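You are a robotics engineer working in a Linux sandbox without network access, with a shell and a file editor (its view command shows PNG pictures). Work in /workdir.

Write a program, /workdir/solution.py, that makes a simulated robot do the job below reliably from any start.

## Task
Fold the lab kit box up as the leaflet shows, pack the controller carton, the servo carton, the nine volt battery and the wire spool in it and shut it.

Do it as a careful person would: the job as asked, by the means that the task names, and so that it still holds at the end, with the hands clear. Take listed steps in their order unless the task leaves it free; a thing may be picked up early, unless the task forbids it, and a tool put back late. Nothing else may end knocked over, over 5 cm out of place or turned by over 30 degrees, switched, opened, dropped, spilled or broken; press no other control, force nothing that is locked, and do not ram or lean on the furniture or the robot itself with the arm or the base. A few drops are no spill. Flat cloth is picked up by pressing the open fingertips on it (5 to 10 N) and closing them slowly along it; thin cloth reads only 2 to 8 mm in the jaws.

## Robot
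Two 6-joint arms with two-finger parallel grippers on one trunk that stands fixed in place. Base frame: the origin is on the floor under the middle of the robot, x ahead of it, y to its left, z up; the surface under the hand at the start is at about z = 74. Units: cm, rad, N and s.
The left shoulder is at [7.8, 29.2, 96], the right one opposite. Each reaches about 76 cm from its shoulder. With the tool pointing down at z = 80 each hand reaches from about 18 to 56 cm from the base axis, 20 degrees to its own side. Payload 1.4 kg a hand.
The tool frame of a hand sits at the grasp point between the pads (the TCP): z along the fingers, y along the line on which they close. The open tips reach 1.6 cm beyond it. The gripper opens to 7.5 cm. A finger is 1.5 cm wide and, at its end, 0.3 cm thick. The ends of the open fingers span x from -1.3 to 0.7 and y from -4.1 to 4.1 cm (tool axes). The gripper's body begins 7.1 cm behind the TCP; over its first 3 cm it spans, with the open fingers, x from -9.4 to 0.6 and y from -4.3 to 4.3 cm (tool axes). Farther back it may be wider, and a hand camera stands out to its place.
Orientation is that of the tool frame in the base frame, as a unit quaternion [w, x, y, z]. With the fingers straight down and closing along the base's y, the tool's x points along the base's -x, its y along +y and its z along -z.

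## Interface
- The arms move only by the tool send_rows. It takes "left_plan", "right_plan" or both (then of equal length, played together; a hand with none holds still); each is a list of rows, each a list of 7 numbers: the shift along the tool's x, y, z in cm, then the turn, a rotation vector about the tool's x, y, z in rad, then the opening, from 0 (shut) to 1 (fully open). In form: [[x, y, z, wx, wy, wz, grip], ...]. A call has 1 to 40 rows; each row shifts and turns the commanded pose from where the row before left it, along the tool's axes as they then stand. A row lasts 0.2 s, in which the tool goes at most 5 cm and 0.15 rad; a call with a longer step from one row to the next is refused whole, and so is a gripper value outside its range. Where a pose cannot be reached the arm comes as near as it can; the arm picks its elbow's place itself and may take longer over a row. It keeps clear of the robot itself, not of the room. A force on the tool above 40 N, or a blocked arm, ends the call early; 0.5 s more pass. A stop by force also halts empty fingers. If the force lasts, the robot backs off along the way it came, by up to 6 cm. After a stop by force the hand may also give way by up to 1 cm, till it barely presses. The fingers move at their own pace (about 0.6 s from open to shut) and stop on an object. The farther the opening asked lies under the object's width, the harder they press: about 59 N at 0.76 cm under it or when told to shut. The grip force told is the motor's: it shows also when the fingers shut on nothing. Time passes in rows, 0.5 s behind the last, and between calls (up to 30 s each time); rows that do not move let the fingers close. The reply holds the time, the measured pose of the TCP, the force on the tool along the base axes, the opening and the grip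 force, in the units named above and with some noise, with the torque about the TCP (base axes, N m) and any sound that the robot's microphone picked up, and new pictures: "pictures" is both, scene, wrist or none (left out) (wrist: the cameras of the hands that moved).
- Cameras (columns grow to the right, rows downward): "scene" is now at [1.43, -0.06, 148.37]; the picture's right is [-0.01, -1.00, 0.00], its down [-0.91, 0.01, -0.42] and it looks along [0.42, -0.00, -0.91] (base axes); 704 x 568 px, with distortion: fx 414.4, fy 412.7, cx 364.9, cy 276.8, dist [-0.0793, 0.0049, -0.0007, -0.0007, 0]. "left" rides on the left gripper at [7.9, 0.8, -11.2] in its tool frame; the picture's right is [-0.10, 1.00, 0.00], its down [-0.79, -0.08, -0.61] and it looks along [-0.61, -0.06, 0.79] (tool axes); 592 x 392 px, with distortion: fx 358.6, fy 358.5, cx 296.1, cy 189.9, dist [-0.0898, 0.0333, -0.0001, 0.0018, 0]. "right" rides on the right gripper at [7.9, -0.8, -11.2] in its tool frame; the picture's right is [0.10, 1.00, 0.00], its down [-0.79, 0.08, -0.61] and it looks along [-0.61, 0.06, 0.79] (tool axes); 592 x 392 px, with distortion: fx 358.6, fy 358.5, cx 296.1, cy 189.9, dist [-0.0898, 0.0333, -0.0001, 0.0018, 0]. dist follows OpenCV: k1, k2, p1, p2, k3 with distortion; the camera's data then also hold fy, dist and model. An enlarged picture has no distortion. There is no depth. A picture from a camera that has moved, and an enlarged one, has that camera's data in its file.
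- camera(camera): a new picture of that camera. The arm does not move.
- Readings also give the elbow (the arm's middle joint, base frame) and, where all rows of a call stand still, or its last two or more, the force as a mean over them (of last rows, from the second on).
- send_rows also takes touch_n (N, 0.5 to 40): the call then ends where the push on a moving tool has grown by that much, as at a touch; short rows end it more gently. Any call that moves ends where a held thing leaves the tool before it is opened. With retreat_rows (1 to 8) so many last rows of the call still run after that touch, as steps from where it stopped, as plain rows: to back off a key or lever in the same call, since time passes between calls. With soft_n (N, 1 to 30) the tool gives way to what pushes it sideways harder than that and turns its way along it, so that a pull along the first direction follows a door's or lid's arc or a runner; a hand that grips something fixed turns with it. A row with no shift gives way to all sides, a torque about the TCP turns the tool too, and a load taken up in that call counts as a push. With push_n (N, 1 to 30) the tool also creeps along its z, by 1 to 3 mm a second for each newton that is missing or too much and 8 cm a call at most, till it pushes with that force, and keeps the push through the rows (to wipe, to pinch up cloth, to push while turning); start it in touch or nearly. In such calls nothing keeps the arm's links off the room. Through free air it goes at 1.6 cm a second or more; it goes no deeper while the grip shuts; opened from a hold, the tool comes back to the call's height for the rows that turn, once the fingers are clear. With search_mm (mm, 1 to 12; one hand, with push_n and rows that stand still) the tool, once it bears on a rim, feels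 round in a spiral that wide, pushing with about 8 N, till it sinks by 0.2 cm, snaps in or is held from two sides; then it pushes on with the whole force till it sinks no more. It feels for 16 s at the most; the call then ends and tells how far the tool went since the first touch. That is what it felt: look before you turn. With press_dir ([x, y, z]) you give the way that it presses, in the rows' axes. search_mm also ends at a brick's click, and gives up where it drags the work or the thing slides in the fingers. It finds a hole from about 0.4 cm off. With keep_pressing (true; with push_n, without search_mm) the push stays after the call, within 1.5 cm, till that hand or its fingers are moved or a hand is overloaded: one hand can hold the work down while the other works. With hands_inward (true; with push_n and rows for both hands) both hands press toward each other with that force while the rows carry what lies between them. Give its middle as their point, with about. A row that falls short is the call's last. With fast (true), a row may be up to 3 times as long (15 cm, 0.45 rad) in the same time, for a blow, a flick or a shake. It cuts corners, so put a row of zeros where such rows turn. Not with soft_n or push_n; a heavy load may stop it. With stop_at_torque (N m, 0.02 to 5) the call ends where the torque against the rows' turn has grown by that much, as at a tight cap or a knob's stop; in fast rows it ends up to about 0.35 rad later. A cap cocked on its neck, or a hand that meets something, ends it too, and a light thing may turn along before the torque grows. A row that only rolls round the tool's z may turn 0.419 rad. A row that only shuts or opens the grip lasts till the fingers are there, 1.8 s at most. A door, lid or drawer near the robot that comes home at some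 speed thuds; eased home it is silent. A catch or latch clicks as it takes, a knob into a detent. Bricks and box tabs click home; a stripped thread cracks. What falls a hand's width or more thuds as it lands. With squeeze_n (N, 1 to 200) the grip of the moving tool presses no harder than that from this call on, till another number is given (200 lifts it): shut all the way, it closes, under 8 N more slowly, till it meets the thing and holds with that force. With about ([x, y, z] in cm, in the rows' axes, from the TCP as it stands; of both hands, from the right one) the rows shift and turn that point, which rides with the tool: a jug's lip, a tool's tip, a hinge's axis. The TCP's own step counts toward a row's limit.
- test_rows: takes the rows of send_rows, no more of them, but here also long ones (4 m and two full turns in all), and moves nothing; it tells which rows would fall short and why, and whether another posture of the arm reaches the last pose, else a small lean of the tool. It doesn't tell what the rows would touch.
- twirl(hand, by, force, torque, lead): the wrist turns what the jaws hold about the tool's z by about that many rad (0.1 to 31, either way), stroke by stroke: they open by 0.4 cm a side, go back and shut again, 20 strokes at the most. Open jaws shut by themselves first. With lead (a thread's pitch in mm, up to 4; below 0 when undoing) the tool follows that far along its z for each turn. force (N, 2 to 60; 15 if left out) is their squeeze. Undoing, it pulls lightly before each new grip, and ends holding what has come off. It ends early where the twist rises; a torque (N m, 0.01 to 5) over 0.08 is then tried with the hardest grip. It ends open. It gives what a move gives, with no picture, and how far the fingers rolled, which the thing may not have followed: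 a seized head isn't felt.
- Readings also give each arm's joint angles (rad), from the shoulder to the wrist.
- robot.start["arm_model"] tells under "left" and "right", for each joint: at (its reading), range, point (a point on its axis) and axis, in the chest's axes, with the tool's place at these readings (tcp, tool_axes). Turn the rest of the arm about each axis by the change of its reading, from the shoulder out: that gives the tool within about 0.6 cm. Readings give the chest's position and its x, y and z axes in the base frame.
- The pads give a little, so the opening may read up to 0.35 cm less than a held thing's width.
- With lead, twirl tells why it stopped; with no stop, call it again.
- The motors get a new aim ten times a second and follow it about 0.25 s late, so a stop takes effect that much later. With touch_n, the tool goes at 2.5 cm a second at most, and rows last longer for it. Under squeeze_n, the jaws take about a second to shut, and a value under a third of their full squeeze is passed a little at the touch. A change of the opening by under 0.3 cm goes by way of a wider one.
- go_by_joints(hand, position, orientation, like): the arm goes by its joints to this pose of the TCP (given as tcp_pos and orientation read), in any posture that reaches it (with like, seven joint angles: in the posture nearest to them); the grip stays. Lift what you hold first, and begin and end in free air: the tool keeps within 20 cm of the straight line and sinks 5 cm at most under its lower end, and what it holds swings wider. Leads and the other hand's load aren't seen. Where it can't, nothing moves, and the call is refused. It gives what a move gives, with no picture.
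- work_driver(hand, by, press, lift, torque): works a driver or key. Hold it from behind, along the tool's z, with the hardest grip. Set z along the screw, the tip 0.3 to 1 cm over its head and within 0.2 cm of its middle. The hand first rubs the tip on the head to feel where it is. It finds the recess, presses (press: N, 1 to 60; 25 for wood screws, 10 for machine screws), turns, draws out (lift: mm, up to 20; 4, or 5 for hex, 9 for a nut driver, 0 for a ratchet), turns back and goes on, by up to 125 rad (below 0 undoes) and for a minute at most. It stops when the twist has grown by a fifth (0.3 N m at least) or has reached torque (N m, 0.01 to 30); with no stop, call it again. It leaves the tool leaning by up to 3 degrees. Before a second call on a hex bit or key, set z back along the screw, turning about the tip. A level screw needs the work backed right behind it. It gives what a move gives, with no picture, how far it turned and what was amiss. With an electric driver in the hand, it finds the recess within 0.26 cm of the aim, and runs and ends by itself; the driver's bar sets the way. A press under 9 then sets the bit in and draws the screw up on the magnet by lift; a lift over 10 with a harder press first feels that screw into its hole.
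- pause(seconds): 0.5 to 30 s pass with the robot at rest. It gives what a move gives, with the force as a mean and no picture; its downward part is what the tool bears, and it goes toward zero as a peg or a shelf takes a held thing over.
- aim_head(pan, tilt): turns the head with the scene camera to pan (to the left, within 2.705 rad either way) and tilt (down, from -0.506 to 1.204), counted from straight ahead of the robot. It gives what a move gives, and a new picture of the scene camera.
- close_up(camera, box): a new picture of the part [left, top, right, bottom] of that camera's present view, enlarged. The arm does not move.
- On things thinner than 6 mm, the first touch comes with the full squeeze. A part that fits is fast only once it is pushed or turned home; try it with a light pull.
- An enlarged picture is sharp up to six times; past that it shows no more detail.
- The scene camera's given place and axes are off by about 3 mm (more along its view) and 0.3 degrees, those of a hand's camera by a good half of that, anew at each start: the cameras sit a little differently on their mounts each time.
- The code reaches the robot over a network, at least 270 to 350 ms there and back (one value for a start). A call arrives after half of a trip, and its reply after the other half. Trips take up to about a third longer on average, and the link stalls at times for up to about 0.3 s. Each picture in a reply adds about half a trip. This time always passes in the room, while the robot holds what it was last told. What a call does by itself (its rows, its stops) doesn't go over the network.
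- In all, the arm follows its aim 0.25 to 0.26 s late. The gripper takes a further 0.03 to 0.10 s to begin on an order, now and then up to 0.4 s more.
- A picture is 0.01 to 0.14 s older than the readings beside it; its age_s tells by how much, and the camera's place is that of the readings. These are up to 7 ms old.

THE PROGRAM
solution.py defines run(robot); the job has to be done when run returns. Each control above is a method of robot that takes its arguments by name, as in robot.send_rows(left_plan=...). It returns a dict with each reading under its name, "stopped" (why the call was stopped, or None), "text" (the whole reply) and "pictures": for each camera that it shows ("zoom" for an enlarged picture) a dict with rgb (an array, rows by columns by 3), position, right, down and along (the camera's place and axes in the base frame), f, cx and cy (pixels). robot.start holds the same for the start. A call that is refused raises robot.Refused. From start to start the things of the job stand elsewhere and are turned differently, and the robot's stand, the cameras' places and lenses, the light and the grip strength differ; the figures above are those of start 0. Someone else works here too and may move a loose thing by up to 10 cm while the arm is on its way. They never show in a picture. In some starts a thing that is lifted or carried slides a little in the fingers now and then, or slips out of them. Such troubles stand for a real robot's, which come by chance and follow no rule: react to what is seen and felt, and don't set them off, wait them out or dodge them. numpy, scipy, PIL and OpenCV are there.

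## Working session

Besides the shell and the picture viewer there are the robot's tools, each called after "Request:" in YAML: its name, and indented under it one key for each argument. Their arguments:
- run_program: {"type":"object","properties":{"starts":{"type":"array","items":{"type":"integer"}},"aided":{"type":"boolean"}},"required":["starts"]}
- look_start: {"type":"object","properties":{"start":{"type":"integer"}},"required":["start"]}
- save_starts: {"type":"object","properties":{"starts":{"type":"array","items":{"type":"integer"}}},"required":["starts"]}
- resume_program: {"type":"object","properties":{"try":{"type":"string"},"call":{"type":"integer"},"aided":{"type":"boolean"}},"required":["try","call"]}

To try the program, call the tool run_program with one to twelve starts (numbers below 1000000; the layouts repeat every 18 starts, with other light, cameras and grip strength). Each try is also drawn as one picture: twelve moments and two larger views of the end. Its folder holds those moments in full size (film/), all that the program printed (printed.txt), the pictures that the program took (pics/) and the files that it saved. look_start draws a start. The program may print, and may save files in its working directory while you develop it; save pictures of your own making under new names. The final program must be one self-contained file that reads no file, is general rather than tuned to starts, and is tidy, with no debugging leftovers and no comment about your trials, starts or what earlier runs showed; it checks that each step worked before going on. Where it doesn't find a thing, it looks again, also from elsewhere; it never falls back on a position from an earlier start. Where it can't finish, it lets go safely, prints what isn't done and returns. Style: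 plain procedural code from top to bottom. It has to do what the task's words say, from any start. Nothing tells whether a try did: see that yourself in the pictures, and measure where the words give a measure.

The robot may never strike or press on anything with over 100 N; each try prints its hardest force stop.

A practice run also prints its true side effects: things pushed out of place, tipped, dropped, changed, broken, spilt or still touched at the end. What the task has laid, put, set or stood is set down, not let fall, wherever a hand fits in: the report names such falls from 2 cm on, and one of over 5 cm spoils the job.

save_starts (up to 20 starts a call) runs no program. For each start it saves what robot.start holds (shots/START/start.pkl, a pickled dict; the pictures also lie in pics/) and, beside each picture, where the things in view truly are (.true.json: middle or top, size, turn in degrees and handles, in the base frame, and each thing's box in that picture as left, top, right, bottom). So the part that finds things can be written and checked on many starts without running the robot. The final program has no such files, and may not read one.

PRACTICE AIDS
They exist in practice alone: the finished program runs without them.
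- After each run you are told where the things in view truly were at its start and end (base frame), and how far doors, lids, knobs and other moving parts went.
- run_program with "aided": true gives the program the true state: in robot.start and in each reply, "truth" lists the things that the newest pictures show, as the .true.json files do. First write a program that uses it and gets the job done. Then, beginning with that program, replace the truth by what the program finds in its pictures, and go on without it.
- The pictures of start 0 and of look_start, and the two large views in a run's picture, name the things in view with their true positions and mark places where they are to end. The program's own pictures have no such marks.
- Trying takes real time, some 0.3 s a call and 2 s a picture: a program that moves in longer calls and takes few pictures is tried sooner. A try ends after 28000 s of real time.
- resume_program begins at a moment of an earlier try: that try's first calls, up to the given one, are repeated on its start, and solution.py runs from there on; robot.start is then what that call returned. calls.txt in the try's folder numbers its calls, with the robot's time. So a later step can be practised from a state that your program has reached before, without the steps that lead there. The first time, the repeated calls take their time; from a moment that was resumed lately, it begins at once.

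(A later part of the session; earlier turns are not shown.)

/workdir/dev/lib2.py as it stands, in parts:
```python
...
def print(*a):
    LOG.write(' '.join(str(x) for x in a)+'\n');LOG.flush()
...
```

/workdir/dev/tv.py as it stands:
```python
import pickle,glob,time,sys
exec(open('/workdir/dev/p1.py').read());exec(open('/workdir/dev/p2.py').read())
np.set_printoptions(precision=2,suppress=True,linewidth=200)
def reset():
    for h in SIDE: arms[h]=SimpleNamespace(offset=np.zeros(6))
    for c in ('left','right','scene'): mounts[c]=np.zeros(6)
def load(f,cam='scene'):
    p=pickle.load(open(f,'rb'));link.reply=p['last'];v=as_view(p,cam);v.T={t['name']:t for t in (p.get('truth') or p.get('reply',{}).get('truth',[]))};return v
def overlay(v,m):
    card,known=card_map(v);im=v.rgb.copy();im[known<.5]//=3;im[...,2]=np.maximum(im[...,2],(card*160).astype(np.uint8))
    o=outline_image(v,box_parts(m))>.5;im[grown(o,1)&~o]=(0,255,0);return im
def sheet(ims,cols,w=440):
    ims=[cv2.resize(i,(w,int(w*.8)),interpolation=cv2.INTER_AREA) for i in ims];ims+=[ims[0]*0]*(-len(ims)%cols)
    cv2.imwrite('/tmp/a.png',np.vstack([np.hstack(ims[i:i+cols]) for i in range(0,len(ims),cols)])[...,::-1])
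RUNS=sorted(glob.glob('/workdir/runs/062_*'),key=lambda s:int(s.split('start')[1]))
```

```bash
cd /workdir; cat dev/pl.py | cut -c1-260; echo -----; cat dev/old/e17.py| cut -c1-300; echo ----; cat /tmp/r.py | cut -c1-300; echo ---; grep -n "def run" -A22 runs/061_start17/solution.py | cut -c1-220 | grep -v STATE; echo; cat dev/old/e16.py | cut -c1-260; cat dev/old/e15.py | cut -c1-260
```

```text
def ease(h,w):
    "how far inside the arm's limits a waypoint lies (1 = enough), and the arm's spheres"
    q,m=qof(h,w)
    if m<0: return m*10,None
    qc=q+(jac(h,q,w['p']).T@w['F'])*(1/KP+FLEX);P,R,_=fk(h,qc);b=balls(h,q);bc=balls(h,qc)
    strain=(15-np.linalg.norm(P[-1]+R@w['o']-w['p']))/2
    return min(m/.12,(qc-LIM[:,0]).min()/.12,(LIM[:,1]-qc).min()/.12,ik(h,P[-1],R)[1]/.12,plate(b)/1.5,strain,(b[2:,2]-b[2:,3]).min()-76),np.stack([b,bc])
def off_tray(b):
    b=b[0];p=(b[:,:3]-S['box'][0])@S['box'][1]
    return (np.linalg.norm(np.maximum(np.abs(p)-(9.8,8.5,5.6),0),axis=1)-b[:,3]).min()
def plan_fold(c,d,L,shifts,spots,Fr,tray,hands=SIDE):
    d=np.array(d,float);e=np.cross(Z,d);found=[]
    for h in hands:
        for flip in (1,-1):
            for t in (0,12,-12,22,-22):
                for k in shifts:
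                    E=Edge(c+k*e,d,L,lean(e,t)@frame(-Z,flip*e));s=2;bs=[]
                    for w in (E.arc(155,L-1.2,15,0,4),E.arc(30,L+.9,25,0,0,up=1.2),E.arc(22,L,7,Fr,4,g=.9),E.P(L,0,5,Fr,-3,g=.9),E.P(L+1.1,0,5,g=.9),E.arc(80,L-1.2,25,0,4)):
                        m,b=ease(h,w);s=min(s,m)
                        if s<0: break
                        bs.append(b)
                        if tray: s=min(s,off_tray(b)/.7)
                    if s>=0: found.append((s-abs(t)/60-abs(k)/20,h,E,np.concatenate(bs,1),(flip,t,k)))
    best=(-9,)
    for s,h,E,bs,info in sorted(found,key=lambda f:-f[0])[:6]:
        if s<best[0]: break
        o='left' if h=='right' else 'right'
        for p in spots:
            p=np.array(p,float)+info[2]*e;home=iB((6,30*SIDE[o],0))-p;a0=np.degrees(np.arctan2(home[1],home[0]))
            for da in (0,-40,40):
                for t in (12,24,35):
                    for ca in (-75,0,75):
                        R=lean((*cs(a0+da),0),t)@az(a0+ca);m,b=ease(o,W(p,R,F=.4*Fr*d-22*Z))
                        if min(s,m)<=best[0] or b is None: continue
                        m=min(s,m,apart(b[0],bs[0])/2,(apart(b[1],bs[1])-5)/2,off_tray(b)/.7 if tray else 9)
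                        if m>best[0]: best=(m,h,E,o,p,R,info+(da,t,ca))
    return best
-----
Z=np.array([0,0,1.])
def lean(d,t):
    "turn that leans the hand's body by t degrees toward the level direction d"
    return rot(np.cross(Z,np.array(d,float)/np.linalg.norm(d)),np.radians(t))
def hold_down(o,p,R,F=20):
    move(**{o:[W(np.add(p,(0,0,8)),R,g=0)]+press(o,p,R,F)})
def let_up(o,p,R,z=9):
    return [W(p,R),W(np.add(p,(0,0,z)),R)]
def fold_flat(h,c,d,L,R0,o,hp,HR,over,k=1.,Fo=3.5,wait=30,tag=''):
    c=np.array(c,float);d=np.array(d,float);off=(.6*np.sign(np.round(-R0[2,0],2)),.25*np.sign(-R0[:,1]@d),1.6)
    def P(r,z,t,Fr=0,Fz=0,v=.5): return W(c+r*d+z*Z,lean(d,t)@R0,off,k*(-Fr*d+Fz*Z),g=0,v=v)
    def arc(a,r,t,Fr,Ft,v=.4):
        x,n=cs(a);return P(r*x-.14*n,r*n+.14-.14*x,t,Fr*x+Ft*n,-Fr*n+Ft*x,v)
    move(**{h:[P(L+1.2,7,5,v=3),P(L+1.2,1.2,5,v=2),P(L+1.2,0,5,0,-2,.35),P(L,0,5,6,-3,.4)]},tag=tag+' in')
    move(**{h:[arc(0,L,5,13,-2),arc(3,L,5,13,1.5,.3),arc(15,L,5,13,4.5,.3),arc(26,L,5,13,5,.3),arc(40,L,5,12,5,.3)],o:[W(hp,HR,F=5*k*d-22*Z)]},hold=3,tag=tag+' lift')
    move(**{h:[arc(28,L+.3,5,0,0,1),P(L+1.3,1.2,10,v=1),P(L+1.1,.1,10,0,-1)],o:W(hp,HR,F=3*k*d-20*Z)},tag=tag+' out')
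    move(**{h:[P(L-.2,.1,10,3,0,.5),arc(8,L-.3,15,7,2.5),arc(22,L-.4,25,7,4),P(L*.52,L*.47,25,6,0),arc(80,L-1.1,25,0,3.5,.6)]},tag=tag+' up')
    move(**{h:[arc(a,L-1.1,t,0,3.5,.7) for a,t in ((100,25),(120,20),(135,15)) if a<over]+[arc(over,L-1.1,10,0,Fo,.7)],o:W(hp,HR,F=-12*Z)},hold=wait,tag=tag+' over')
    move(**{h:[arc(a,L-1.1,t,0,0,1.2) for a,t in ((125,15),(100,20),(70,20)) if a<over]+[P(2,8,20,v=2)]},tag=tag+' rel')

def az(a): return frame([0,0,-1],[*cs(a),0])
def away(h): return A((30,36*SIDE[h],90),lean((0,SIDE[h],0),10)@az(180),v=4.5,j=True,g=0)
def shift(h,name,to):
    t=S['T'][name];p=np.array([*t['centre'][:2],74.25]);to=np.array([*to,74.25])
    R=max((az(t['yaw']+k) for k in (0,180)),key=lambda R:ik(h,p,R)[1])
    move(**{h:[A(p+8*Z,R,g=1,j=True,v=4),A(p,R,v=1.5)]});move(**{h:[A(p,R,g=0)]},hold=4,tag='grip '+name,squeeze_n=25)
    move(**{h:[A(p+3*Z,R),A(to+3*Z,az(180)),A(to,az(180),v=1)]});move(**{h:[A(to,az(180),g=1)]*4+[A(to+8*Z,az(180))]},squeeze_n=200)
def drag(h,p,R,poses):
    p=np.array(p,float);out=np.array([np.sign(p[0])*.3,0,0])
    move(**{h:[W(p+out+6*Z,R,g=.4,j=True,v=4),W(p+out,R,v=1.2),W(p,R,g=0)]},hold=4,tag='take')
    for c,yaw in poses:
        S['box']=(np.array([*c,74.]),rz(yaw));move(**{h:W(p+.1*Z,R,v=1.2)},hold=2,tag='drag')
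    move(**{h:[W(p,R,g=.35)]*4+[W(p+6*Z,R)]},tag='drop');rebox()
def ear(h,s,e,flip,skew,tilt,over=135,wait=20):
    c=np.array([9.65*s,7.31*e,0]);tag='lr'[s>0]+'fb'[e>0]+'e';M=lambda a:ry(3*s)@rz(s*e*a)
    R=lean((0,-e,0),tilt)@az(90*e*flip)
    def P(a,b,g,dz=0,v=1): return W(c+M(a)@(0,3.5*e,2.4)+dz*Z,M(b)@R,g=g,v=v)
    move(**{h:[dict(P(-3,skew,.45,6,4),j=True),P(-3,skew,.45,v=1.5),P(skew/2,skew,.2),P(skew/2,skew,.2),P(skew,skew,0)]},hold=3,tag=tag+' in')
    move(**{h:[P(a,a,0) for a in range(45,over+1,15)]},hold=wait,tag=tag)
    move(**{h:[P(a,a,0) for a in range(over-15,89,-15)]+[P(85,85,.3)]*3+[P(85,85,.3,6,2)]},tag=tag+' rel')
def front(h,R0,steps):
    def P(v,z,t,F=(0,0),g=0,sp=.8): return W((0,v,z),lean((0,-1,0),t)@R0,(0,(3.75*g+.2*(g==0))*np.sign(R0[1,1]),1.6),(0,*F),g=g,v=sp)
    def arc(c,a,r,t,Fr,Ft,sp=.6): x,n=cs(a);return P(c-r*x-.14*n,r*n+.14-.14*x,t,(Fr*x+Ft*n,-Fr*n+Ft*x),0,sp)
    c=-7.65;L=11.15
    if 0 in steps:
        move(**{h:[dict(P(-20,7,5,sp=4),j=True),P(-20,1.2,5,sp=2),P(-20,0,5,(0,-2),sp=.35),P(-18.8,0,5,(5,-2.5),sp=.4)]},tag='in')
        move(**{h:[arc(c,0,L,5,7,-2),arc(c,3,L,5,7,.7,.3),arc(c,10,L,5,7,2,.4),arc(c,16,L-.1,25,6,2,.4),arc(c,20,L-.2,50,5,2,.4)]},tag='lean')
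        move(**{h:[arc(c,30,L-1.2,50,3,2.5,.4),arc(c,47,L-1.8,45,0,2.5)]},hold=15,tag='45');tipzoom(h,TIP,'45',70)
        if ang('fw')[0]<15: return
        move(**{h:[arc(c,15,L-1.8,45,0,0,1.2),P(-20,2,30,sp=1.5),P(-20,2,0)]},tag='rel');mark('set')
    def edge(e,w,t,F,d,k=1.3):
        x,n=cs(e);c,m=cs(w);a,b=cs(min(e,100-t));return P(-7.65-5.32*c-5.8*x+k*cs(max(e,100-t))[0]-.15*n,.14+5.32*m+5.8*n-k*cs(max(e,100-t))[1]-.15*x*(e>100),t,np.multiply(F,cs(-d)),sp=.4)
    c=-12.9;L=4.5
    if 1 in steps:
        move(**{h:[P(-20,3,0),edge(28,18,0,0,0),edge(30,16,0,7,15),edge(42,14,0,9,20)]},tag='e40')
        move(**{h:[edge(60,14,-5,8,22)]},tag='e60')
        move(**{h:[edge(80,14,-12,6,24),edge(100,14,-20,5.5,28)]},tag='e100')
        move(**{h:[edge(120,14,-20,5.5,38)]},tag='e120');snap('e120',(0,-8,0),60)
        if sum(ang('wt','iw'))<50: return
        move(**{h:[edge(140,12,-10,6,55)]},tag='e140')
        move(**{h:[edge(155,8,0,6,68),edge(168,4,5,6,80)]},hold=25,tag='e168');snap('e168',(0,-8,0),60)
        move(**{h:[edge(e,15,10,0,0) for e in (150,125,100)]+[P(-16,5,25,sp=2)]},tag='trel');mark('top')
    c=-7.65;L=5.75
    if 2 in steps:
        move(**{h:[P(-15,1,25,sp=2),P(-15,.15,35,(0,-1),sp=.35),P(-13,.15,35,(3,0),sp=.4)]},tag='w in')
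        move(**{h:[arc(c,10,L-.8,40,4,3,.4),arc(c,25,L-1.2,45,3,4.5,.4)]},tag='w25')
        move(**{h:[arc(c,45,L-1.4,45,2,4.5,.4)]},tag='w45');snap('w45',(0,-8,0),60)
        if ang('fw')[0]<25: return
        move(**{h:[arc(c,65,L-1.5,40,1,5,.4),arc(c,86,L-1.7,25,0,5,.4)]},hold=25,tag='w86');snap('w86',(0,-8,0),60)
        move(**{h:[arc(c,50,4,40,0,0),P(-13,4,40,sp=1.5),P(-14,9,35,sp=2)]},tag='wrel');mark('wall')
    def a2(w,a,t,F,r=4.3,gap=None):
        a=a+w-90;x,n=cs(a);c,k=cs(w);v=-7.65-5.32*c+.67*a/180+r*n+.15*x;z=.14+5.32*k+r*x+.15*n
        return P(v,z,t,F,min(.9,(v+7.8+3.5*c)/cs(t)[0]/7.5 if gap is None else gap/7.5))
    if 3 in steps:
        move(**{h:[P(-9,11,30,g=.75,sp=2)]*3+[a2(55,100,30,(0,0),gap=5.6)]},tag='over')
        move(**{h:[a2(65,112,25,(1,-1),gap=5.2),a2(80,115,15,(3,-2),gap=4.8)]},tag='r115');snap('r115',(0,-5,0),60)
        move(**{h:[a2(82,125,8,(3,-3)),a2(84,135,0,(3,-3))]},tag='r135');snap('r135',(0,-5,0),60)
        if sum(ang('wt','iw'))<120: return
        move(**{h:[a2(85,145,0,(3,-3)),a2(86,155,0,(3,-3)),a2(87,165,0,(3,-3))]},tag='r165');snap('r165',(0,-5,0),60)
        move(**{h:[a2(89,172,0,(3,-2)),a2(90,180,0,(3,-2)),P(-7.1,1.2,0,(3,-2),.07)]},hold=8,tag='home');snap('home',(0,-5,0),60)
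        move(**{h:[P(-6,1.4,0,g=.35)]*3+[P(-6,8,0,g=.35,sp=2)]},tag='free');return True
HR=lean((.3,1,0),28)@az(10);hp=np.array((0,3,.28));WR=lean((.4,1,0),28)@az(0);WP=np.array((1.2,-10,.28))
def front2(h,R0):
    def P(v,z,t,F=(0,0),g=0,sp=.8): return W((0,v,z),lean((0,-1,0),t)@R0,(0,(3.75*g+.2*(g==0))*np.sign(R0[1,1]),1.6),(0,*F),g=g,v=sp)
    def arc(a,r,t,Fr,Ft,sp=.6): x,n=cs(a);return P(-7.65-r*x-.14*n,r*n+.14-.14*x,t,(Fr*x+Ft*n,-Fr*n+Ft*x),0,sp)
    L=11.15
    move(**{h:[dict(P(-20,7,5,sp=4),j=True),P(-20,1.2,5,sp=2),P(-20,0,5,(0,-2),sp=.35),P(-18.8,0,5,(5,-2.5),sp=.4)]},tag='in')
    move(**{h:[arc(0,L,5,7,-2),arc(3,L,5,7,.7,.3),arc(10,L,5,7,2,.4),arc(16,L-.1,25,6,2,.4),arc(20,L-.2,50,5,2,.4)]},tag='lean')
    move(**{h:[arc(30,L-1.2,50,3,2.5,.4),arc(47,L-1.8,45,0,2.5),arc(65,L-2.5,35,0,2.5),arc(80,L-3,35,0,2.5)]},tag='80');mark('f80')
    return ang('fw')[0]>50
def roll(h,R0):
    def P(v,z,t,F=(0,0),g=0,sp=.6): return W((0,v,z),lean((0,-1,0),t)@R0,(0,3.75*g*np.sign(R0[1,1]),1.6),(0,*F),g=g,v=sp)
    def a2(a,t,F,r=4.4,gap=None):
        x,n=cs(a);v=-7.65+.67*a/180+r*n+.15*x;z=5.45+r*x+.15*n
        return P(v,z,t,F,min(.85,(v+7.9)/cs(t)[0]/7.5 if gap is None else gap/7.5))
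    move(**{h:[P(-9,7.9,35,(2,0),g) for g in (0,.1,.2,.3,.4,.5,.6,.7,.8)]},tag='open')
    move(**{h:[a2(0,35,(2,0),3.6,gap=6),a2(10,35,(4,-.5),4.1,gap=6),a2(45,35,(4.5,-4),gap=6)]},tag='r45')
    move(**{h:[a2(70,30,(2.5,-5),gap=6),a2(90,25,(1,-5.5))]},tag='r90');snap('r90',(0,-5,0),60)
    move(**{h:[a2(100,20,(1,-5.5)),a2(110,15,(1,-5.5))]},tag='r110')
    move(**{h:[a2(120,10,(1.5,-5.5)),a2(130,5,(2,-5))]},tag='r130');snap('r130',(0,-5,0),60)
    if sum(ang('wt','iw'))<110: return
    move(**{h:[a2(140,0,(2,-5)),a2(150,0,(2,-4)),a2(160,0,(2,-3))]},tag='r160');snap('r160',(0,-5,0),60)
    move(**{h:[a2(170,0,(2,-2)),a2(180,0,(2,-2)),P(-7.1,1.2,0,(2,-2),.07)]},hold=8,tag='home');snap('home',(0,-5,0),60)
    move(**{h:[P(-6,1.4,0,g=.35)]*3+[P(-6,8,0,g=.35,sp=2)]},tag='free');return True
def run(robot):
    robot=init(robot);truth(robot.start)
    for s,h,o in ((1,'right','left'),(-1,'left','right')):
        Rh=lean((-s,0,0),22)@D;ph=np.array((-3.5*s,0,.28));d=np.array([s,0,0])
        move(**{o:W(ph+9*Z,Rh,g=0),h:W((13*s,0,9),D,g=0)});hold_down(o,ph,Rh,12)
        def arc(a,t,F,b=0): x,n=cs(a);X,N=cs(a+b);return W((9.65+4.2*x+.14*n)*d+(.14+4.2*n-.14*x)*Z,lean(d,t)@D,(0,.25*s,1.6),F*(-N*d+X*Z),v=.7)
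        move(**{h:[arc(70,20,0),arc(100,25,2),arc(120,20,3),arc(137,10,4)]},tag='137')
        for F,a in ((9,142),(14,146),(19,149)): move(**{h:arc(a,10,F,10)},hold=4 if F<19 else 35,tag='F%d'%F)
        move(**{h:[arc(135,10,0),arc(100,20,0),arc(70,20,0),W((12*s,0,9),D)]},tag='rel')
        move(**{o:let_up(o,ph,Rh)});rebox()
    S['T'].setdefault('nvb',dict(centre=[34.3,-15.4],yaw=24));S['T'].setdefault('ws',dict(centre=[43.7,-24.8],yaw=0))
    shift('right','nvb',(28,-43));shift('right','ws',(38,-43));move(right=away('right'))
    drag('left',(-9.65,-3,2.6),rx(15)@D,[((38,4),-135),((37,4),-180)]);mark('turned')
    Rh=lean((.3,1,0),22)@az(20);ph=np.array((0,10.5,.28));hold_down('right',ph,Rh,15)
    ear('left',-1,-1,1,0,0,150);ear('left',1,-1,-1,20,0,150)
    move(right=let_up('right',ph,Rh));rebox()
    HL=lean((.3,-1,0),22)@az(-20);hl=np.array((0,-11,.28));move(right=away('right'),left=W(hl+9*Z,HL,g=0,j=True));hold_down('left',hl,HL,15)
    ear('right',-1,1,1,0,0,150);ear('right',1,1,-1,20,0,150)
    move(left=let_up('left',hl,HL));rebox();snap('ears',half=75);mark('ears')
    move(left=away('left'),right=W(hp+9*Z,HR,g=0,j=True));hold_down('right',hp,HR,23)
    if not front2('left',az(0)) or not roll('left',az(0)): return
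    move(right=let_up('right',hp,HR));rebox();move(right=away('right'),left=away('left'));snap('front',half=75);mark('front')
----
def run(robot):
    robot=init(robot);truth(robot.start);rebox()
    anchor();seat('left',0)
    HL=lean((.3,-1,0),43)@az(-20);hl=np.array((1.5,-7.4,5.6));hold_down('left',hl,HL,13)
    ear('right',-1,1,1,80,158);ear('right',1,1,-1,80,158);move(left=let_up('left',hl,HL,4),right=W((0,25,14),az(0),j=True,v=4));rebox();mark('ears2')
    lidwork();move(right=A((30,-36,92),az(180),j=True,v=4))
    pack('left','cc',(4.2,-2.4),5.2);pack('left','sc',(-3.6,-3.1),3.8);move(left=away('left'))
    pack('right','nvb',(3.9,3.8),2.6);pack('right','ws',(-3.4,2.6),4.8);move(right=W((0,24,22),lean((0,1,0),15)@az(0),j=True));snap('packed',(0,5,3),80);rebox()
    close()
---
329:def run(robot):
330-    robot=init(robot);truth(robot.start);rebox()
331-    anchor();seat('left',0)
332-    HL=lean((.3,-1,0),43)@az(-20);hl=np.array((1.5,-7.4,5.6));hold_down('left',hl,HL,13)
333-    ear('right',-1,1,1,80,158);ear('right',1,1,-1,80,158);move(left=let_up('left',hl,HL,4),right=W((0,25,14),az(0),j=True,v=4));rebox();mark('ears2')
334-    lidwork();move(right=A((30,-36,92),az(180),j=True,v=4))
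335-    pack('left','cc',(4.2,-2.4),5.2);pack('left','sc',(-3.6,-3.1),3.8);move(left=away('left'))
336-    pack('right','nvb',(3.9,3.8),2.6);pack('right','ws',(-3.4,2.6),4.8);move(right=W((0,24,22),lean((0,1,0),15)@az(0),j=True));snap('packed',(0,5,3),80);rebox()
337-    close()

Z=np.array([0,0,1.])
def lean(d,t):
    "turn that leans the hand's body by t degrees toward the level direction d"
    return rot(np.cross(Z,np.array(d,float)/np.linalg.norm(d)),np.radians(t))
def hold_down(o,p,R,F=20):
    move(**{o:[W(np.add(p,(0,0,8)),R,g=0)]+press(o,p,R,F)})
def let_up(o,p,R,z=9):
    return [W(p,R),W(np.add(p,(0,0,z)),R)]
def fold_flat(h,c,d,L,R0,o,hp,HR,over,k=1.,Fo=3.5,wait=30,tag=''):
    c=np.array(c,float);d=np.array(d,float);off=(.6*np.sign(np.round(-R0[2,0],2)),.25*np.sign(-R0[:,1]@d),1.6)
    def P(r,z,t,Fr=0,Fz=0,v=.5): return W(c+r*d+z*Z,lean(d,t)@R0,off,k*(-Fr*d+Fz*Z),g=0,v=v)
    def arc(a,r,t,Fr,Ft,v=.4):
        x,n=cs(a);return P(r*x-.14*n,r*n+.14-.14*x,t,Fr*x+Ft*n,-Fr*n+Ft*x,v)
    move(**{h:[P(L+1.2,7,5,v=3),P(L+1.2,1.2,5,v=2),P(L+1.2,0,5,0,-2,.35),P(L,0,5,6,-3,.4)]},tag=tag+' in')
    move(**{h:[arc(0,L,5,13,-2),arc(3,L,5,13,1.5,.3),arc(15,L,5,13,4.5,.3),arc(26,L,5,13,5,.3),arc(40,L,5,12,5,.3)],o:[W(hp,HR,F=5*k*d-22*Z)]},hold=3,tag=tag+' lift')
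    move(**{h:[arc(28,L+.3,5,0,0,1),P(L+1.3,1.2,10,v=1),P(L+1.1,.1,10,0,-1)],o:W(hp,HR,F=3*k*d-20*Z)},tag=tag+' out')
    move(**{h:[P(L-.2,.1,10,3,0,.5),arc(8,L-.3,15,7,2.5),arc(22,L-.4,25,7,4),P(L*.52,L*.47,25,6,0),arc(80,L-1.1,25,0,3.5,.6)]},tag=tag+' up')
    move(**{h:[arc(a,L-1.1,t,0,3.5,.7) for a,t in ((100,25),(120,20),(135,15)) if a<over]+[arc(over,L-1.1,10,0,Fo,.7)],o:W(hp,HR,F=-12*Z)},hold=wait,tag=tag+' over')
    move(**{h:[arc(a,L-1.1,t,0,0,1.2) for a,t in ((125,15),(100,20),(70,20)) if a<over]+[P(2,8,20,v=2)]},tag=tag+' rel')

def az(a): return frame([0,0,-1],[*cs(a),0])
def away(h): return A((30,36*SIDE[h],90),lean((0,SIDE[h],0),10)@az(180),v=4.5,j=True,g=0)
def shift(h,name,to):
    t=S['T'][name];p=np.array([*t['centre'][:2],74.25]);to=np.array([*to,74.25])
    R=max((az(t['yaw']+k) for k in (0,180)),key=lambda R:ik(h,p,R)[1])
    move(**{h:[A(p+8*Z,R,g=1,j=True,v=4),A(p,R,v=1.5)]});move(**{h:[A(p,R,g=0)]},hold=4,tag='grip '+name,squeeze_n=25)
    move(**{h:[A(p+3*Z,R),A(to+3*Z,az(180)),A(to,az(180),v=1)]});move(**{h:[A(to,az(180),g=1)]*4+[A(to+8*Z,az(180))]},squeeze_n=200)
def drag(h,p,R,poses):
    p=np.array(p,float);out=np.array([np.sign(p[0])*.3,0,0])
    move(**{h:[W(p+out+6*Z,R,g=.4,j=True,v=4),W(p+out,R,v=1.2),W(p,R,g=0)]},hold=4,tag='take')
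    for c,yaw in poses:
        S['box']=(np.array([*c,74.]),rz(yaw));move(**{h:W(p+.1*Z,R,v=1.2)},hold=2,tag='drag')
    move(**{h:[W(p,R,g=.35)]*4+[W(p+6*Z,R)]},tag='drop');rebox()
def ear(h,s,e,flip,skew,tilt,over=135,wait=20):
    c=np.array([9.65*s,7.31*e,0]);tag='lr'[s>0]+'fb'[e>0]+'e';M=lambda a:ry(3*s)@rz(s*e*a)
    R=lean((0,-e,0),tilt)@az(90*e*flip)
    def P(a,b,g,dz=0,v=1): return W(c+M(a)@(0,3.5*e,2.4)+dz*Z,M(b)@R,g=g,v=v)
    move(**{h:[dict(P(-3,skew,.45,6,4),j=True),P(-3,skew,.45,v=1.5),P(skew/2,skew,.2),P(skew/2,skew,.2),P(skew,skew,0)]},hold=3,tag=tag+' in')
    move(**{h:[P(a,a,0) for a in range(45,over+1,15)]},hold=wait,tag=tag)
    move(**{h:[P(a,a,0) for a in range(over-15,89,-15)]+[P(85,85,.3)]*3+[P(85,85,.3,6,2)]},tag=tag+' rel')
def front(h,R0,steps):
    def P(v,z,t,F=(0,0),g=0,sp=.8): return W((0,v,z),lean((0,-1,0),t)@R0,(0,(3.75*g+.2*(g==0))*np.sign(R0[1,1]),1.6),(0,*F),g=g,v=sp)
    def arc(c,a,r,t,Fr,Ft,sp=.6): x,n=cs(a);return P(c-r*x-.14*n,r*n+.14-.14*x,t,(Fr*x+Ft*n,-Fr*n+Ft*x),0,sp)
    c=-7.65;L=11.15
    if 0 in steps:
        move(**{h:[dict(P(-20,7,5,sp=4),j=True),P(-20,1.2,5,sp=2),P(-20,0,5,(0,-2),sp=.35),P(-18.8,0,5,(5,-2.5),sp=.4)]},tag='in')
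        move(**{h:[arc(c,0,L,5,7,-2),arc(c,3,L,5,7,.7,.3),arc(c,10,L,5,7,2,.4),arc(c,16,L-.1,25,6,2,.4),arc(c,20,L-.2,50,5,2,.4)]},tag='lean')
        move(**{h:[arc(c,30,L-1.2,50,3,2.5,.4),arc(c,47,L-1.8,45,0,2.5)]},hold=15,tag='45');tipzoom(h,TIP,'45',70)
        if ang('fw')[0]<15: return
        move(**{h:[arc(c,15,L-1.8,45,0,0,1.2),P(-20,2,30,sp=1.5),P(-20,2,0)]},tag='rel');mark('set')
    def edge(e,w,t,F,d,k=1.3):
        x,n=cs(e);c,m=cs(w);a,b=cs(min(e,100-t));return P(-7.65-5.32*c-5.8*x+k*cs(max(e,100-t))[0]-.15*n,.14+5.32*m+5.8*n-k*cs(max(e,100-t))[1]-.15*x*(e>100),t,np.multiply(F,cs(-d)),sp=.4)
    c=-12.9;L=4.5
    if 1 in steps:
        move(**{h:[P(-20,3,0),edge(28,18,0,0,0),edge(30,16,0,7,15),edge(42,14,0,9,20)]},tag='e40')
        move(**{h:[edge(60,14,-5,8,22)]},tag='e60')
        move(**{h:[edge(80,14,-12,6,24),edge(100,14,-20,5.5,28)]},tag='e100')
        move(**{h:[edge(120,14,-20,5.5,38)]},tag='e120');snap('e120',(0,-8,0),60)
        if sum(ang('wt','iw'))<50: return
        move(**{h:[edge(140,12,-10,6,55)]},tag='e140')
        move(**{h:[edge(155,8,0,6,68),edge(168,4,5,6,80)]},hold=25,tag='e168');snap('e168',(0,-8,0),60)
        move(**{h:[edge(e,15,10,0,0) for e in (150,125,100)]+[P(-16,5,25,sp=2)]},tag='trel');mark('top')
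    c=-7.65;L=5.75
    if 2 in steps:
        move(**{h:[P(-15,1,25,sp=2),P(-15,.15,35,(0,-1),sp=.35),P(-13,.15,35,(3,0),sp=.4)]},tag='w in')
        move(**{h:[arc(c,10,L-.8,40,4,3,.4),arc(c,25,L-1.2,45,3,4.5,.4)]},tag='w25')
        move(**{h:[arc(c,45,L-1.4,45,2,4.5,.4)]},tag='w45');snap('w45',(0,-8,0),60)
        if ang('fw')[0]<25: return
        move(**{h:[arc(c,65,L-1.5,40,1,5,.4),arc(c,86,L-1.7,25,0,5,.4)]},hold=25,tag='w86');snap('w86',(0,-8,0),60)
        move(**{h:[arc(c,50,4,40,0,0),P(-13,4,40,sp=1.5),P(-14,9,35,sp=2)]},tag='wrel');mark('wall')
    def a2(w,a,t,F,r=4.3,gap=None):
        a=a+w-90;x,n=cs(a);c,k=cs(w);v=-7.65-5.32*c+.67*a/180+r*n+.15*x;z=.14+5.32*k+r*x+.15*n
        return P(v,z,t,F,min(.9,(v+7.8+3.5*c)/cs(t)[0]/7.5 if gap is None else gap/7.5))
    if 3 in steps:
        move(**{h:[P(-9,11,30,g=.75,sp=2)]*3+[a2(55,100,30,(0,0),gap=5.6)]},tag='over')
        move(**{h:[a2(65,112,25,(1,-1),gap=5.2),a2(80,115,15,(3,-2),gap=4.8)]},tag='r115');snap('r115',(0,-5,0),60)
        move(**{h:[a2(82,125,8,(3,-3)),a2(84,135,0,(3,-3))]},tag='r135');snap('r135',(0,-5,0),60)
        if sum(ang('wt','iw'))<120: return
        move(**{h:[a2(85,145,0,(3,-3)),a2(86,155,0,(3,-3)),a2(87,165,0,(3,-3))]},tag='r165');snap('r165',(0,-5,0),60)
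        move(**{h:[a2(89,172,0,(3,-2)),a2(90,180,0,(3,-2)),P(-7.1,1.2,0,(3,-2),.07)]},hold=8,tag='home');snap('home',(0,-5,0),60)
        move(**{h:[P(-6,1.4,0,g=.35)]*3+[P(-6,8,0,g=.35,sp=2)]},tag='free');return True
HR=lean((.3,1,0),28)@az(10);hp=np.array((0,3,.28));WR=lean((.4,1,0),28)@az(0);WP=np.array((1.2,-10,.28))
def run(robot):
    robot=init(robot);truth(robot.start)
    if not front('left',az(0),(1,2,3)): return
    move(right=let_up('right',hp,HR));rebox();move(right=away('right'),left=away('left'));snap('front',half=75);mark('front')
Z=np.array([0,0,1.])
def lean(d,t):
    "turn that leans the hand's body by t degrees toward the level direction d"
    return rot(np.cross(Z,np.array(d,float)/np.linalg.norm(d)),np.radians(t))
def hold_down(o,p,R,F=20):
    move(**{o:[W(np.add(p,(0,0,8)),R,g=0)]+press(o,p,R,F)})
def let_up(o,p,R,z=9):
    return [W(p,R),W(np.add(p,(0,0,z)),R)]
def fold_flat(h,c,d,L,R0,o,hp,HR,over,k=1.,Fo=3.5,wait=30,tag=''):
    c=np.array(c,float);d=np.array(d,float);off=(.6*np.sign(np.round(-R0[2,0],2)),.25*np.sign(-R0[:,1]@d),1.6)
    def P(r,z,t,Fr=0,Fz=0,v=.5): return W(c+r*d+z*Z,lean(d,t)@R0,off,k*(-Fr*d+Fz*Z),g=0,v=v)
    def arc(a,r,t,Fr,Ft,v=.4):
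        x,n=cs(a);return P(r*x-.14*n,r*n+.14-.14*x,t,Fr*x+Ft*n,-Fr*n+Ft*x,v)
    move(**{h:[P(L+1.2,7,5,v=3),P(L+1.2,1.2,5,v=2),P(L+1.2,0,5,0,-2,.35),P(L,0,5,6,-3,.4)]},tag=tag+' in')
    move(**{h:[arc(0,L,5,13,-2),arc(3,L,5,13,1.5,.3),arc(15,L,5,13,4.5,.3),arc(26,L,5,13,5,.3),arc(40,L,5,12,5,.3)],o:[W(hp,HR,F=5*k*d-22*Z)]},hold=3,tag=tag+' lift')
    move(**{h:[arc(28,L+.3,5,0,0,1),P(L+1.3,1.2,10,v=1),P(L+1.1,.1,10,0,-1)],o:W(hp,HR,F=3*k*d-20*Z)},tag=tag+' out')
    move(**{h:[P(L-.2,.1,10,3,0,.5),arc(8,L-.3,15,7,2.5),arc(22,L-.4,25,7,4),P(L*.52,L*.47,25,6,0),arc(80,L-1.1,25,0,3.5,.6)]},tag=tag+' up')
    move(**{h:[arc(a,L-1.1,t,0,3.5,.7) for a,t in ((100,25),(120,20),(135,15)) if a<over]+[arc(over,L-1.1,10,0,Fo,.7)],o:W(hp,HR,F=-12*Z)},hold=wait,tag=tag+' over')
    move(**{h:[arc(a,L-1.1,t,0,0,1.2) for a,t in ((125,15),(100,20),(70,20)) if a<over]+[P(2,8,20,v=2)]},tag=tag+' rel')

def az(a): return frame([0,0,-1],[*cs(a),0])
def away(h): return A((30,36*SIDE[h],90),lean((0,SIDE[h],0),10)@az(180),v=4.5,j=True,g=0)
def shift(h,name,to):
    t=S['T'][name];p=np.array([*t['centre'][:2],74.25]);to=np.array([*to,74.25])
    R=max((az(t['yaw']+k) for k in (0,180)),key=lambda R:ik(h,p,R)[1])
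    move(**{h:[A(p+8*Z,R,g=1,j=True,v=4),A(p,R,v=1.5)]});move(**{h:[A(p,R,g=0)]},hold=4,tag='grip '+name,squeeze_n=25)
    move(**{h:[A(p+3*Z,R),A(to+3*Z,az(180)),A(to,az(180),v=1)]});move(**{h:[A(to,az(180),g=1)]*4+[A(to+8*Z,az(180))]},squeeze_n=200)
def drag(h,p,R,poses):
    p=np.array(p,float);out=np.array([np.sign(p[0])*.3,0,0])
    move(**{h:[W(p+out+6*Z,R,g=.4,j=True,v=4),W(p+out,R,v=1.2),W(p,R,g=0)]},hold=4,tag='take')
    for c,yaw in poses:
        S['box']=(np.array([*c,74.]),rz(yaw));move(**{h:W(p+.1*Z,R,v=1.2)},hold=2,tag='drag')
    move(**{h:[W(p,R,g=.35)]*4+[W(p+6*Z,R)]},tag='drop');rebox()
def ear(h,s,e,flip,skew,tilt,over=135,wait=20):
    c=np.array([9.65*s,7.31*e,0]);tag='lr'[s>0]+'fb'[e>0]+'e';M=lambda a:ry(3*s)@rz(s*e*a)
    R=lean((0,-e,0),tilt)@az(90*e*flip)
    def P(a,b,g,dz=0,v=1): return W(c+M(a)@(0,3.5*e,2.4)+dz*Z,M(b)@R,g=g,v=v)
    move(**{h:[dict(P(-3,skew,.45,6,4),j=True),P(-3,skew,.45,v=1.5),P(skew/2,skew,.2),P(skew/2,skew,.2),P(skew,skew,0)]},hold=3,tag=tag+' in')
    move(**{h:[P(a,a,0) for a in range(45,over+1,15)]},hold=wait,tag=tag)
    move(**{h:[P(a,a,0) for a in range(over-15,89,-15)]+[P(85,85,.3)]*3+[P(85,85,.3,6,2)]},tag=tag+' rel')
def front(h,o,hp,HR,R0):
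    def P(v,z,t,F=(0,0),g=0,sp=.8): return W((0,v,z),lean((0,-1,0),t)@R0,(0,(3.75*g+.2)*np.sign(R0[1,1]),1.6),(0,*F),g=g,v=sp)
    def a1(a,r,t,Fr,Ft,sp=.8): x,n=cs(a);return P(-7.65-r*x,r*n+.14-.14*x,t,(Fr*x+Ft*n,-Fr*n+Ft*x),0,sp)
    def a2(a,F,t,g,r=4.2): x,n=cs(a);return P(-7.3+r*n-.5*x*(a<90),5.5+r*x,t,(F*x,-F*n),g,.6)
    L=11.15
    move(**{h:[dict(P(-20,7,5,sp=4),j=True),P(-20,1.2,5,sp=2),P(-20,0,5,(0,-2),sp=.35),P(-18.8,0,5,(5,-2.5),sp=.4)]},tag='in')
    move(**{h:[a1(0,L,5,7,-2),a1(3,L,5,7,.7,.3),a1(10,L,5,7,2,.4)]},tag='lift');tipzoom(h,TIP,'lift',70)
    move(**{h:[a1(16,L-.1,25,6,2,.4)]},tag='lean');tipzoom(h,TIP,'lean',70)
    move(**{h:[a1(20,L-.2,50,6,2,.4)]},tag='lean2');tipzoom(h,TIP,'lean2',70)
    move(**{h:[a1(20,L-1.5,50,4,2,.4)]},tag='under');tipzoom(h,TIP,'under',70)
    move(**{h:[a1(30,L-2,50,1,2),a1(45,L-2,45,0,2)]},tag='45');snap('f45')
    if ang('fw')[0]<20: return
    move(**{h:[a1(a,L-1.4,35,0,2) for a in (60,75,88)]},tag='90');snap('f90');mark('f90')
    roll(h,R0)
def roll(h,R0):
    def P(v,z,t,F=(0,0),g=0,sp=.6): return W((0,v,z),lean((0,-1,0),t)@R0,(0,3.75*g*np.sign(R0[1,1]),1.6),(0,*F),g=g,v=sp)
    def a2(a,w,t,F,r=4.3,gap=None):
        x,n=cs(a);c,k=cs(w);v=-7.65-5.32*c+.67*a/180+r*n+.15*x;z=.14+5.32*k+r*x+.15*n
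        return P(v,z,t,F,min(.9,(v+7.8+3*c)/cs(t)[0]/7.5 if gap is None else gap/7.5))
    move(**{h:[P(-8.6,7.8,35,(2,0))]+[P(-8.6,7.8,35,(2,0),g) for g in (.1,.2,.3,.4,.5,.6,.7,.8)]},tag='open')
    move(**{h:[a2(-5,85,35,(2,0),3.6,gap=6),a2(10,90,35,(3,0),4.1,gap=6),a2(45,90,35,(2,-3),gap=6)]},hold=10,tag='r45')
    move(**{h:[a2(50,82,35,(0,-2),gap=6),a2(55,72,32,(0,-3),gap=6)]},tag='back');snap('back',half=75)
    move(**{h:[a2(70,72,30,(0,-4),gap=6),a2(90,74,25,(0,-4))]},tag='r90');snap('r90',half=75)
    move(**{h:[a2(100,75,20,(0,-4.5)),a2(110,77,15,(0,-4.5))]},tag='r110');snap('r110',half=75)
    move(**{h:[a2(120,79,10,(.5,-4.5)),a2(130,81,5,(1,-4))]},tag='r130');snap('r130',half=75)
    if sum(ang('wt','iw'))<105: return
    move(**{h:[a2(140,83,0,(1,-4)),a2(150,85,0,(1,-3)),a2(160,87,0,(1,-3))]},tag='r160');snap('r160',half=75)
    move(**{h:[a2(170,89,0,(2,-2)),a2(180,90,0,(2,-2)),P(-7.1,1.2,0,(2,-2),.07)]},hold=8,tag='home');snap('home',half=75)
    move(**{h:[P(-6,1.4,0,g=.35)]*3+[P(-6,8,0,g=.35,sp=2)]},tag='free')
def run(robot):
    robot=init(robot);truth(robot.start)
    HR=lean((.3,1,0),28)@az(10);hp=np.array((0,3,.28))
    roll('left',az(0))
    if ang('iw')[0]<70: return
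    move(right=let_up('right',hp,HR));rebox();move(right=away('right'),left=away('left'));snap('front',half=75);mark('front')
```

```bash
cd /workdir; ls runs | tr '\n' ' '; for r in 030 031 032 033 034; do for d in runs/$r*; do echo == $d; grep -v "^  \[" $d/log.txt | cut -c1-170 | head -0; done; done; ls runs/061_start17; cut -c1-190 runs/061_start17/log.txt | head -120
```

```text
002_start17 003_start17 004_start17 005_start17 006_start17 007_start17 008_start17 009_start1 009_start17 010_start17 011_start17 012_start17 013_start17 014_start17 015_start1 015_start17 016_start17 017_start17 018_start17 019_start17 020_start17 021_start17 022_start17 023_start17 024_start17 025_start17 026_start17 027_start17 028_start17 029_start17 030_start17 031_start17 032_start17 033_start17 034_start17 035_start17 036_start17 037_start17 038_start17 039_start17 040_start17 041_start17 042_start17 043_start17 044_start17 045_start17 046_start17 047_start17 048_start17 049_start17 050_start17 051_start17 052_start17 053_start17 054_start17 055_start17 056_start17 057_start17 058_start17 059_start17 060_start17 061_start17 062_start0 062_start10 062_start11 062_start12 062_start15 062_start16 062_start2 062_start3 062_start4 062_start5 062_start8 062_start9 == runs/030_start17
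== runs/031_start17
== runs/032_start17
== runs/033_start17
== runs/034_start17
calls.txt
film
film.png
log.txt
mark_ears2.pkl
mark_lid.pkl
mark_pre.pkl
mark_shut.pkl
mark_wings.pkl
p01_up.pkl
p01_up.png
p02_free.pkl
p02_free.png
p03_wings.pkl
p03_wings.png
p04_flap.pkl
p04_flap.png
p05_packed.pkl
p05_packed.png
p06_61.pkl
p06_61.png
p07_horn.pkl
p07_horn.png
p08_77.pkl
p08_77.png
p09_out.pkl
p09_out.png
p10_90.pkl
p10_90.png
p11_rel.pkl
p11_rel.png
p12_shut.pkl
p12_shut.png
pics
printed.txt
solution.py
anchor [-0.23 -0.06 -0.44] 460.2
anchor [-0.15  0.15 -0.35] 461.2
   >> seat heard: click, click
seat l (0.1,-7.5,5.5) e(0.1,-0.3,-0.1) F(0,-1,6) g0.0 | (37.1,3.9,74.1) -180  wt 80.6 iw 98.5
F10 l (0.1,-7.5,5.5) e(0.1,-0.3,-0.1) F(-0,-1,13) g0.0 |  
F15 l (0.1,-7.5,5.3) e(0.1,-0.3,-0.3) F(0,-1,16) g0.0 |  wt 87.7 iw 91.6
off l (-0.1,-7.2,9.0) e(-0.1,0.0,-0.0) F(-0,0,-1) g0.0 | (37.1,3.9,74.2) -180  
lbe r (-8.5,3.5,4.0) e(-0.2,-0.1,-0.0) F(-5,-3,-0) g0.2 | (37.2,3.9,74.2) -179  lbe 158.2
lbe rel r (-5.7,7.4,7.9) e(0.0,-0.1,-0.2) F(2,3,-2) g2.6 | (38.7,5.1,74.2) 170  lbe 81.8
rbe r (6.4,2.7,5.3) e(-1.8,-0.9,1.3) F(-4,-1,4) g0.0 | (37.8,5.0,74.1) 170  rbe 120.6 rs 91.5
rbe rel r (5.8,7.3,8.0) e(0.1,-0.1,-0.1) F(1,1,-1) g2.6 | (37.4,5.0,74.1) 170  rbe 80.6
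MARK ears2 154
take l (-0.1,-7.3,3.5) e(-0.1,0.0,-0.0) F(-1,0,2) g0.9 | (38.2,3.1,74.2) 169  iw 93.0
lid in r (-0.2,31.5,-0.1) e(-0.2,-0.4,-0.1) F(4,8,4) g3.5 |  
lid lift r (-0.4,28.7,10.3) e(-0.4,-0.5,-0.2) F(2,9,2) g3.5 | (38.2,3.1,74.1) 169  lf 4.4 l 23.9
lid out r (-0.1,36.0,1.0) e(-0.1,0.1,0.0) F(3,-3,2) g3.4 | (38.2,3.1,74.2) 169  lf 1.2 l 6.7
lid pinch l (-0.0,-7.3,3.3) e(-0.0,-0.0,-0.2) F(4,-3,14) g0.9 r (0.0,26.0,10.9) e(0.0,0.0,0.1) F(3,-2,0) g0.2 | (38.2,3.1,74.1) 169  wt 89.0 lf -1.5 iw 91.5 fw 90.5 l 25.0
lid up r (-0.0,12.9,21.3) e(-0.0,0.1,0.3) F(3,4,-6) g0.2 | (38.1,2.8,74.2) 168 1 l 17.8 rs 89.2
  [1 up] t=547 (38.1,2.8,74.2) 168  lbe 87.7
lid free l (-0.2,-7.3,3.4) e(-0.2,0.0,-0.1) F(-2,1,10) g0.9 r (0.1,25.8,19.3) e(0.1,0.0,0.1) F(2,-1,-2) g2.2 | (38.1,2.8,74.2) 169  wt 87.8 iw 92.7 lf -0.0 rbe 82.7 l 8.9 bw 25.3
  [2 free] t=553  
MARK pre 164
drag l (-0.1,-7.1,3.3) e(-0.1,0.2,-0.2) F(2,1,11) g0.9 | (41.8,9.6,74.2) 160  
llw in r (-12.0,20.6,7.9) e(0.1,0.0,-0.0) F(-0,-0,0) g0.2 |  
llw r (-6.2,20.3,8.5) e(0.3,0.4,-0.4) F(-1,1,3) g0.2 | (41.8,9.6,74.1) 160  llw 153.9 l 11.8 lf -19.7 bw 21.5
llw rel r (-9.1,23.4,13.4) e(0.0,-0.1,-0.1) F(-3,-3,-1) g2.6 | (41.8,9.6,74.2) 160  llw 90.4 lf -8.3 l 9.0 rbe 81.6
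drag l (0.1,-7.2,3.3) e(0.1,0.1,-0.2) F(6,0,10) g0.9 | (43.6,9.7,74.2) 169  bw 22.7
rlw in r (12.0,20.1,8.5) e(0.4,0.0,-0.2) F(0,1,1) g0.6 | (43.7,9.7,74.2) 169  rlw 20.2 l 7.8
rlw r (6.5,20.3,8.2) e(-0.0,-0.0,-0.1) F(4,3,1) g0.2 | (43.7,9.8,74.2) 169  rlw 148.0 l 5.5 lf -19.4
rlw rel r (9.1,24.1,12.9) e(0.0,-0.0,0.2) F(0,-2,-3) g2.6 | (43.7,9.7,74.2) 169  rlw 86.9 lf -0.7
drag l (-0.3,-7.3,3.3) e(-0.3,-0.0,-0.2) F(-3,-0,12) g0.9 | (39.2,7.0,74.1) 178  
MARK wings 180
  [3 wings] t=628  
lf in r (0.5,26.1,10.1) e(-0.0,-0.0,-0.1) F(1,1,1) g0.2 |  l 6.9
lf r (0.3,24.5,8.1) e(-0.2,-0.2,0.2) F(1,4,2) g0.2 |  lf 122.8 l 8.8 bw 13.3
lf rel r (0.7,20.7,18.1) e(0.2,0.1,0.0) F(3,4,-2) g3.0 |  lf 71.5
  [4 flap] t=648  
drag l (-0.1,-7.4,3.3) e(-0.1,-0.1,-0.2) F(1,-1,11) g0.9 | (39.1,4.1,74.1) 174  bw 22.0
MARK lid 190
grip cc l (8.6,-32.6,-0.0) e(0.1,0.0,-0.3) F(1,-0,1) g5.0 |  
put l (4.3,-2.1,0.6) e(0.1,0.3,0.0) F(-1,-0,1) g5.0 |  
grip sc l (-4.2,-25.6,-0.1) e(-0.1,0.1,-0.4) F(0,0,1) g3.7 | (39.1,4.2,74.1) 174  
put l (-3.5,-2.7,0.7) e(0.1,0.4,0.1) F(-0,0,1) g3.7 |  
grip nvb r (6.3,48.4,-0.0) e(0.2,0.2,-0.3) F(-1,-1,2) g2.6 |  
put r (4.2,3.7,0.5) e(0.3,-0.1,-0.1) F(-1,0,2) g2.6 |  
grip ws r (-3.9,47.3,0.0) e(0.2,0.3,-0.3) F(-1,0,2) g4.7 | (39.1,4.3,74.1) 174  
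put r (-3.3,2.4,0.6) e(0.1,-0.2,0.0) F(-0,1,1) g4.7 |  
  [5 packed] t=734  lbe 81.9
hold l (-1.5,-7.7,4.9) e(0.0,-0.3,-0.7) F(-1,-3,14) g1.6 | (39.1,4.2,74.1) 174  wt 86.6
around r (1.5,24.3,7.8) e(-0.0,0.1,-0.2) F(-4,3,-2) g0.0 |  rfe 90.8
88 r (1.5,6.0,16.5) e(0.0,-0.2,0.1) F(3,3,1) g0.0 |  l 24.1 bw 79.4
61 r (1.6,-0.6,9.9) e(0.1,-0.1,-0.4) F(2,3,3) g0.0 |  l 62.0 bw 90.5
  [6 61] t=753  
horn l (-1.5,-6.8,5.5) e(-0.0,-0.3,0.6) F(4,-5,3) g1.5 |  lf 94.5 rfe 89.6
  [7 horn] t=758  
77 l (-1.7,-6.5,5.0) e(-0.2,0.0,-0.1) F(-1,-1,1) g1.5 r (1.6,-1.1,7.1) e(0.1,0.4,-0.8) F(2,3,3) g0.0 |  l 82.2 lf 99.5 bw 88.7 rbe 89.5
  [8 77] t=762  
out l (11.9,-30.5,16.2) e(-0.4,0.1,0.2) F(-4,-1,0) g0.0 |  l 83.8 lf 93.5
  [9 out] t=766  
90 r (1.7,-1.2,5.1) e(0.2,1.2,-0.6) F(3,5,9) g0.0 |  l 92.2 lf 88.1 rlw 88.1 bw 90.5
  [10 90] t=770  
15N r (1.7,-1.0,5.0) e(0.2,1.3,-0.8) F(2,3,17) g0.0 |  
rel r (1.5,0.6,14.5) e(-0.0,-0.0,-0.2) F(-0,0,-2) g0.0 |  bw 87.9
  [11 rel] t=780  
  [12 shut] t=791  
MARK shut 229
```

```bash
cd /workdir/dev; cat > t3.py <<'E'
exec(open('tv.py').read());reset();ims=[]
for r in RUNS[:6]:
    for f in sorted(glob.glob(r+'/c0[3-6]*.pkl'))+sorted(glob.glob(r+'/c2*_h*.pkl')):
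        v=load(f,f[:-4].split('_')[-1] if '_h' in f[-15:] else 'scene');ims.append(v.rgb)
sheet(ims,8,220)
E
python3 t3.py; python3 - <<'E'
import json
for n in range(18):
    T=json.load(open('/workdir/shots/%d/pics/000_scene.true.json'%n))['things']
    print(n,[(t['name'][:3],round(t['centre'][0]),round(t['centre'][1]),t.get('yaw'),t['foot_top_z'][0]) for t in T if 'foot_top_z' in t and 'kit' not in t['name'] ])
E
```

```text
0 [('con', 48, 33, 7.0, 74.0), ('ser', 27, 33, 98.0, 74.0), ('nin', 24, -19, 8.0, 74.0), ('wir', 43, -33, 70.0, 74.0)]
1 [('con', 47, 19, 73.0, 74.0), ('ser', 29, 23, 162.0, 74.0), ('nin', 37, -27, -122.0, 74.0), ('wir', 54, -24, 45.0, 74.0)]
2 [('con', 34, 37, 170.0, 74.0), ('ser', 30, 27, 51.0, 74.0), ('nin', 25, -34, 154.0, 74.0), ('wir', 33, -26, -180.0, 74.0)]
3 [('con', 38, 34, 49.0, 74.0), ('ser', 25, 7, 138.0, 74.0), ('nin', 32, -21, -46.0, 74.0), ('wir', 29, -37, -41.0, 74.0)]
4 [('con', 29, 24, -66.0, 74.0), ('ser', 37, 29, 87.0, 74.0), ('nin', 33, -24, -99.0, 74.0), ('wir', 24, -21, -148.0, 74.0)]
5 [('con', 53, 17, 62.0, 74.0), ('ser', 34, 12, -9.0, 74.0), ('nin', 30, -33, -35.0, 74.0), ('wir', 39, -36, -167.0, 74.0)]
6 [('con', 56, 15, 65.0, 74.0), ('ser', 38, 20, 109.0, 74.0), ('nin', 36, -31, 119.0, 74.0), ('wir', 44, -29, -168.0, 74.0)]
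7 [('con', 34, 39, 41.0, 74.0), ('ser', 46, 23, -2.0, 74.0), ('nin', 40, -21, -133.0, 74.0), ('wir', 24, -18, 99.0, 74.0)]
8 [('con', 44, 29, 39.0, 74.0), ('ser', 21, 26, -111.0, 74.0), ('nin', 45, -24, 74.0, 74.0), ('wir', 28, -31, -121.0, 74.0)]
9 [('con', 43, 24, 143.0, 74.0), ('ser', 27, 22, 31.0, 74.0), ('nin', 41, -41, -1.0, 74.0), ('wir', 43, -27, -128.0, 74.0)]
10 [('con', 48, 36, -101.0, 74.0), ('ser', 53, 20, -23.0, 74.0), ('nin', 34, -26, -46.0, 74.0), ('wir', 50, -26, 127.0, 74.0)]
11 [('con', 30, 34, -11.0, 74.0), ('ser', 39, 47, -99.0, 74.0), ('nin', 54, -24, -152.0, 74.0), ('wir', 51, -11, -136.0, 74.0)]
12 [('con', 26, 30, -31.0, 74.0), ('ser', 19, 19, 168.0, 74.0), ('nin', 28, -22, 94.0, 74.0), ('wir', 18, -21, 73.0, 74.0)]
13 [('con', 46, 30, -180.0, 74.0), ('ser', 37, 33, -162.0, 74.0), ('nin', 41, -24, -106.0, 74.0), ('wir', 30, -20, 171.0, 74.0)]
14 [('con', 32, 35, -151.0, 74.0), ('ser', 42, 20, -138.0, 74.0), ('nin', 29, -28, 153.0, 74.0), ('wir', 21, -23, 137.0, 74.0)]
15 [('con', 38, 43, -162.0, 74.0), ('ser', 33, 29, -101.0, 74.0), ('nin', 21, -7, 169.0, 74.0), ('wir', 25, -24, 53.0, 74.0)]
16 [('con', 34, 14, -178.0, 74.0), ('ser', 28, 24, -111.0, 74.0), ('nin', 42, -42, 132.0, 74.0), ('wir', 27, -29, -98.0, 74.0)]
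17 [('con', 34, 37, 147.0, 74.0), ('ser', 46, 29, 92.0, 74.0), ('nin', 34, -15, 24.0, 74.0), ('wir', 44, -25, -83.0, 74.0)]
```

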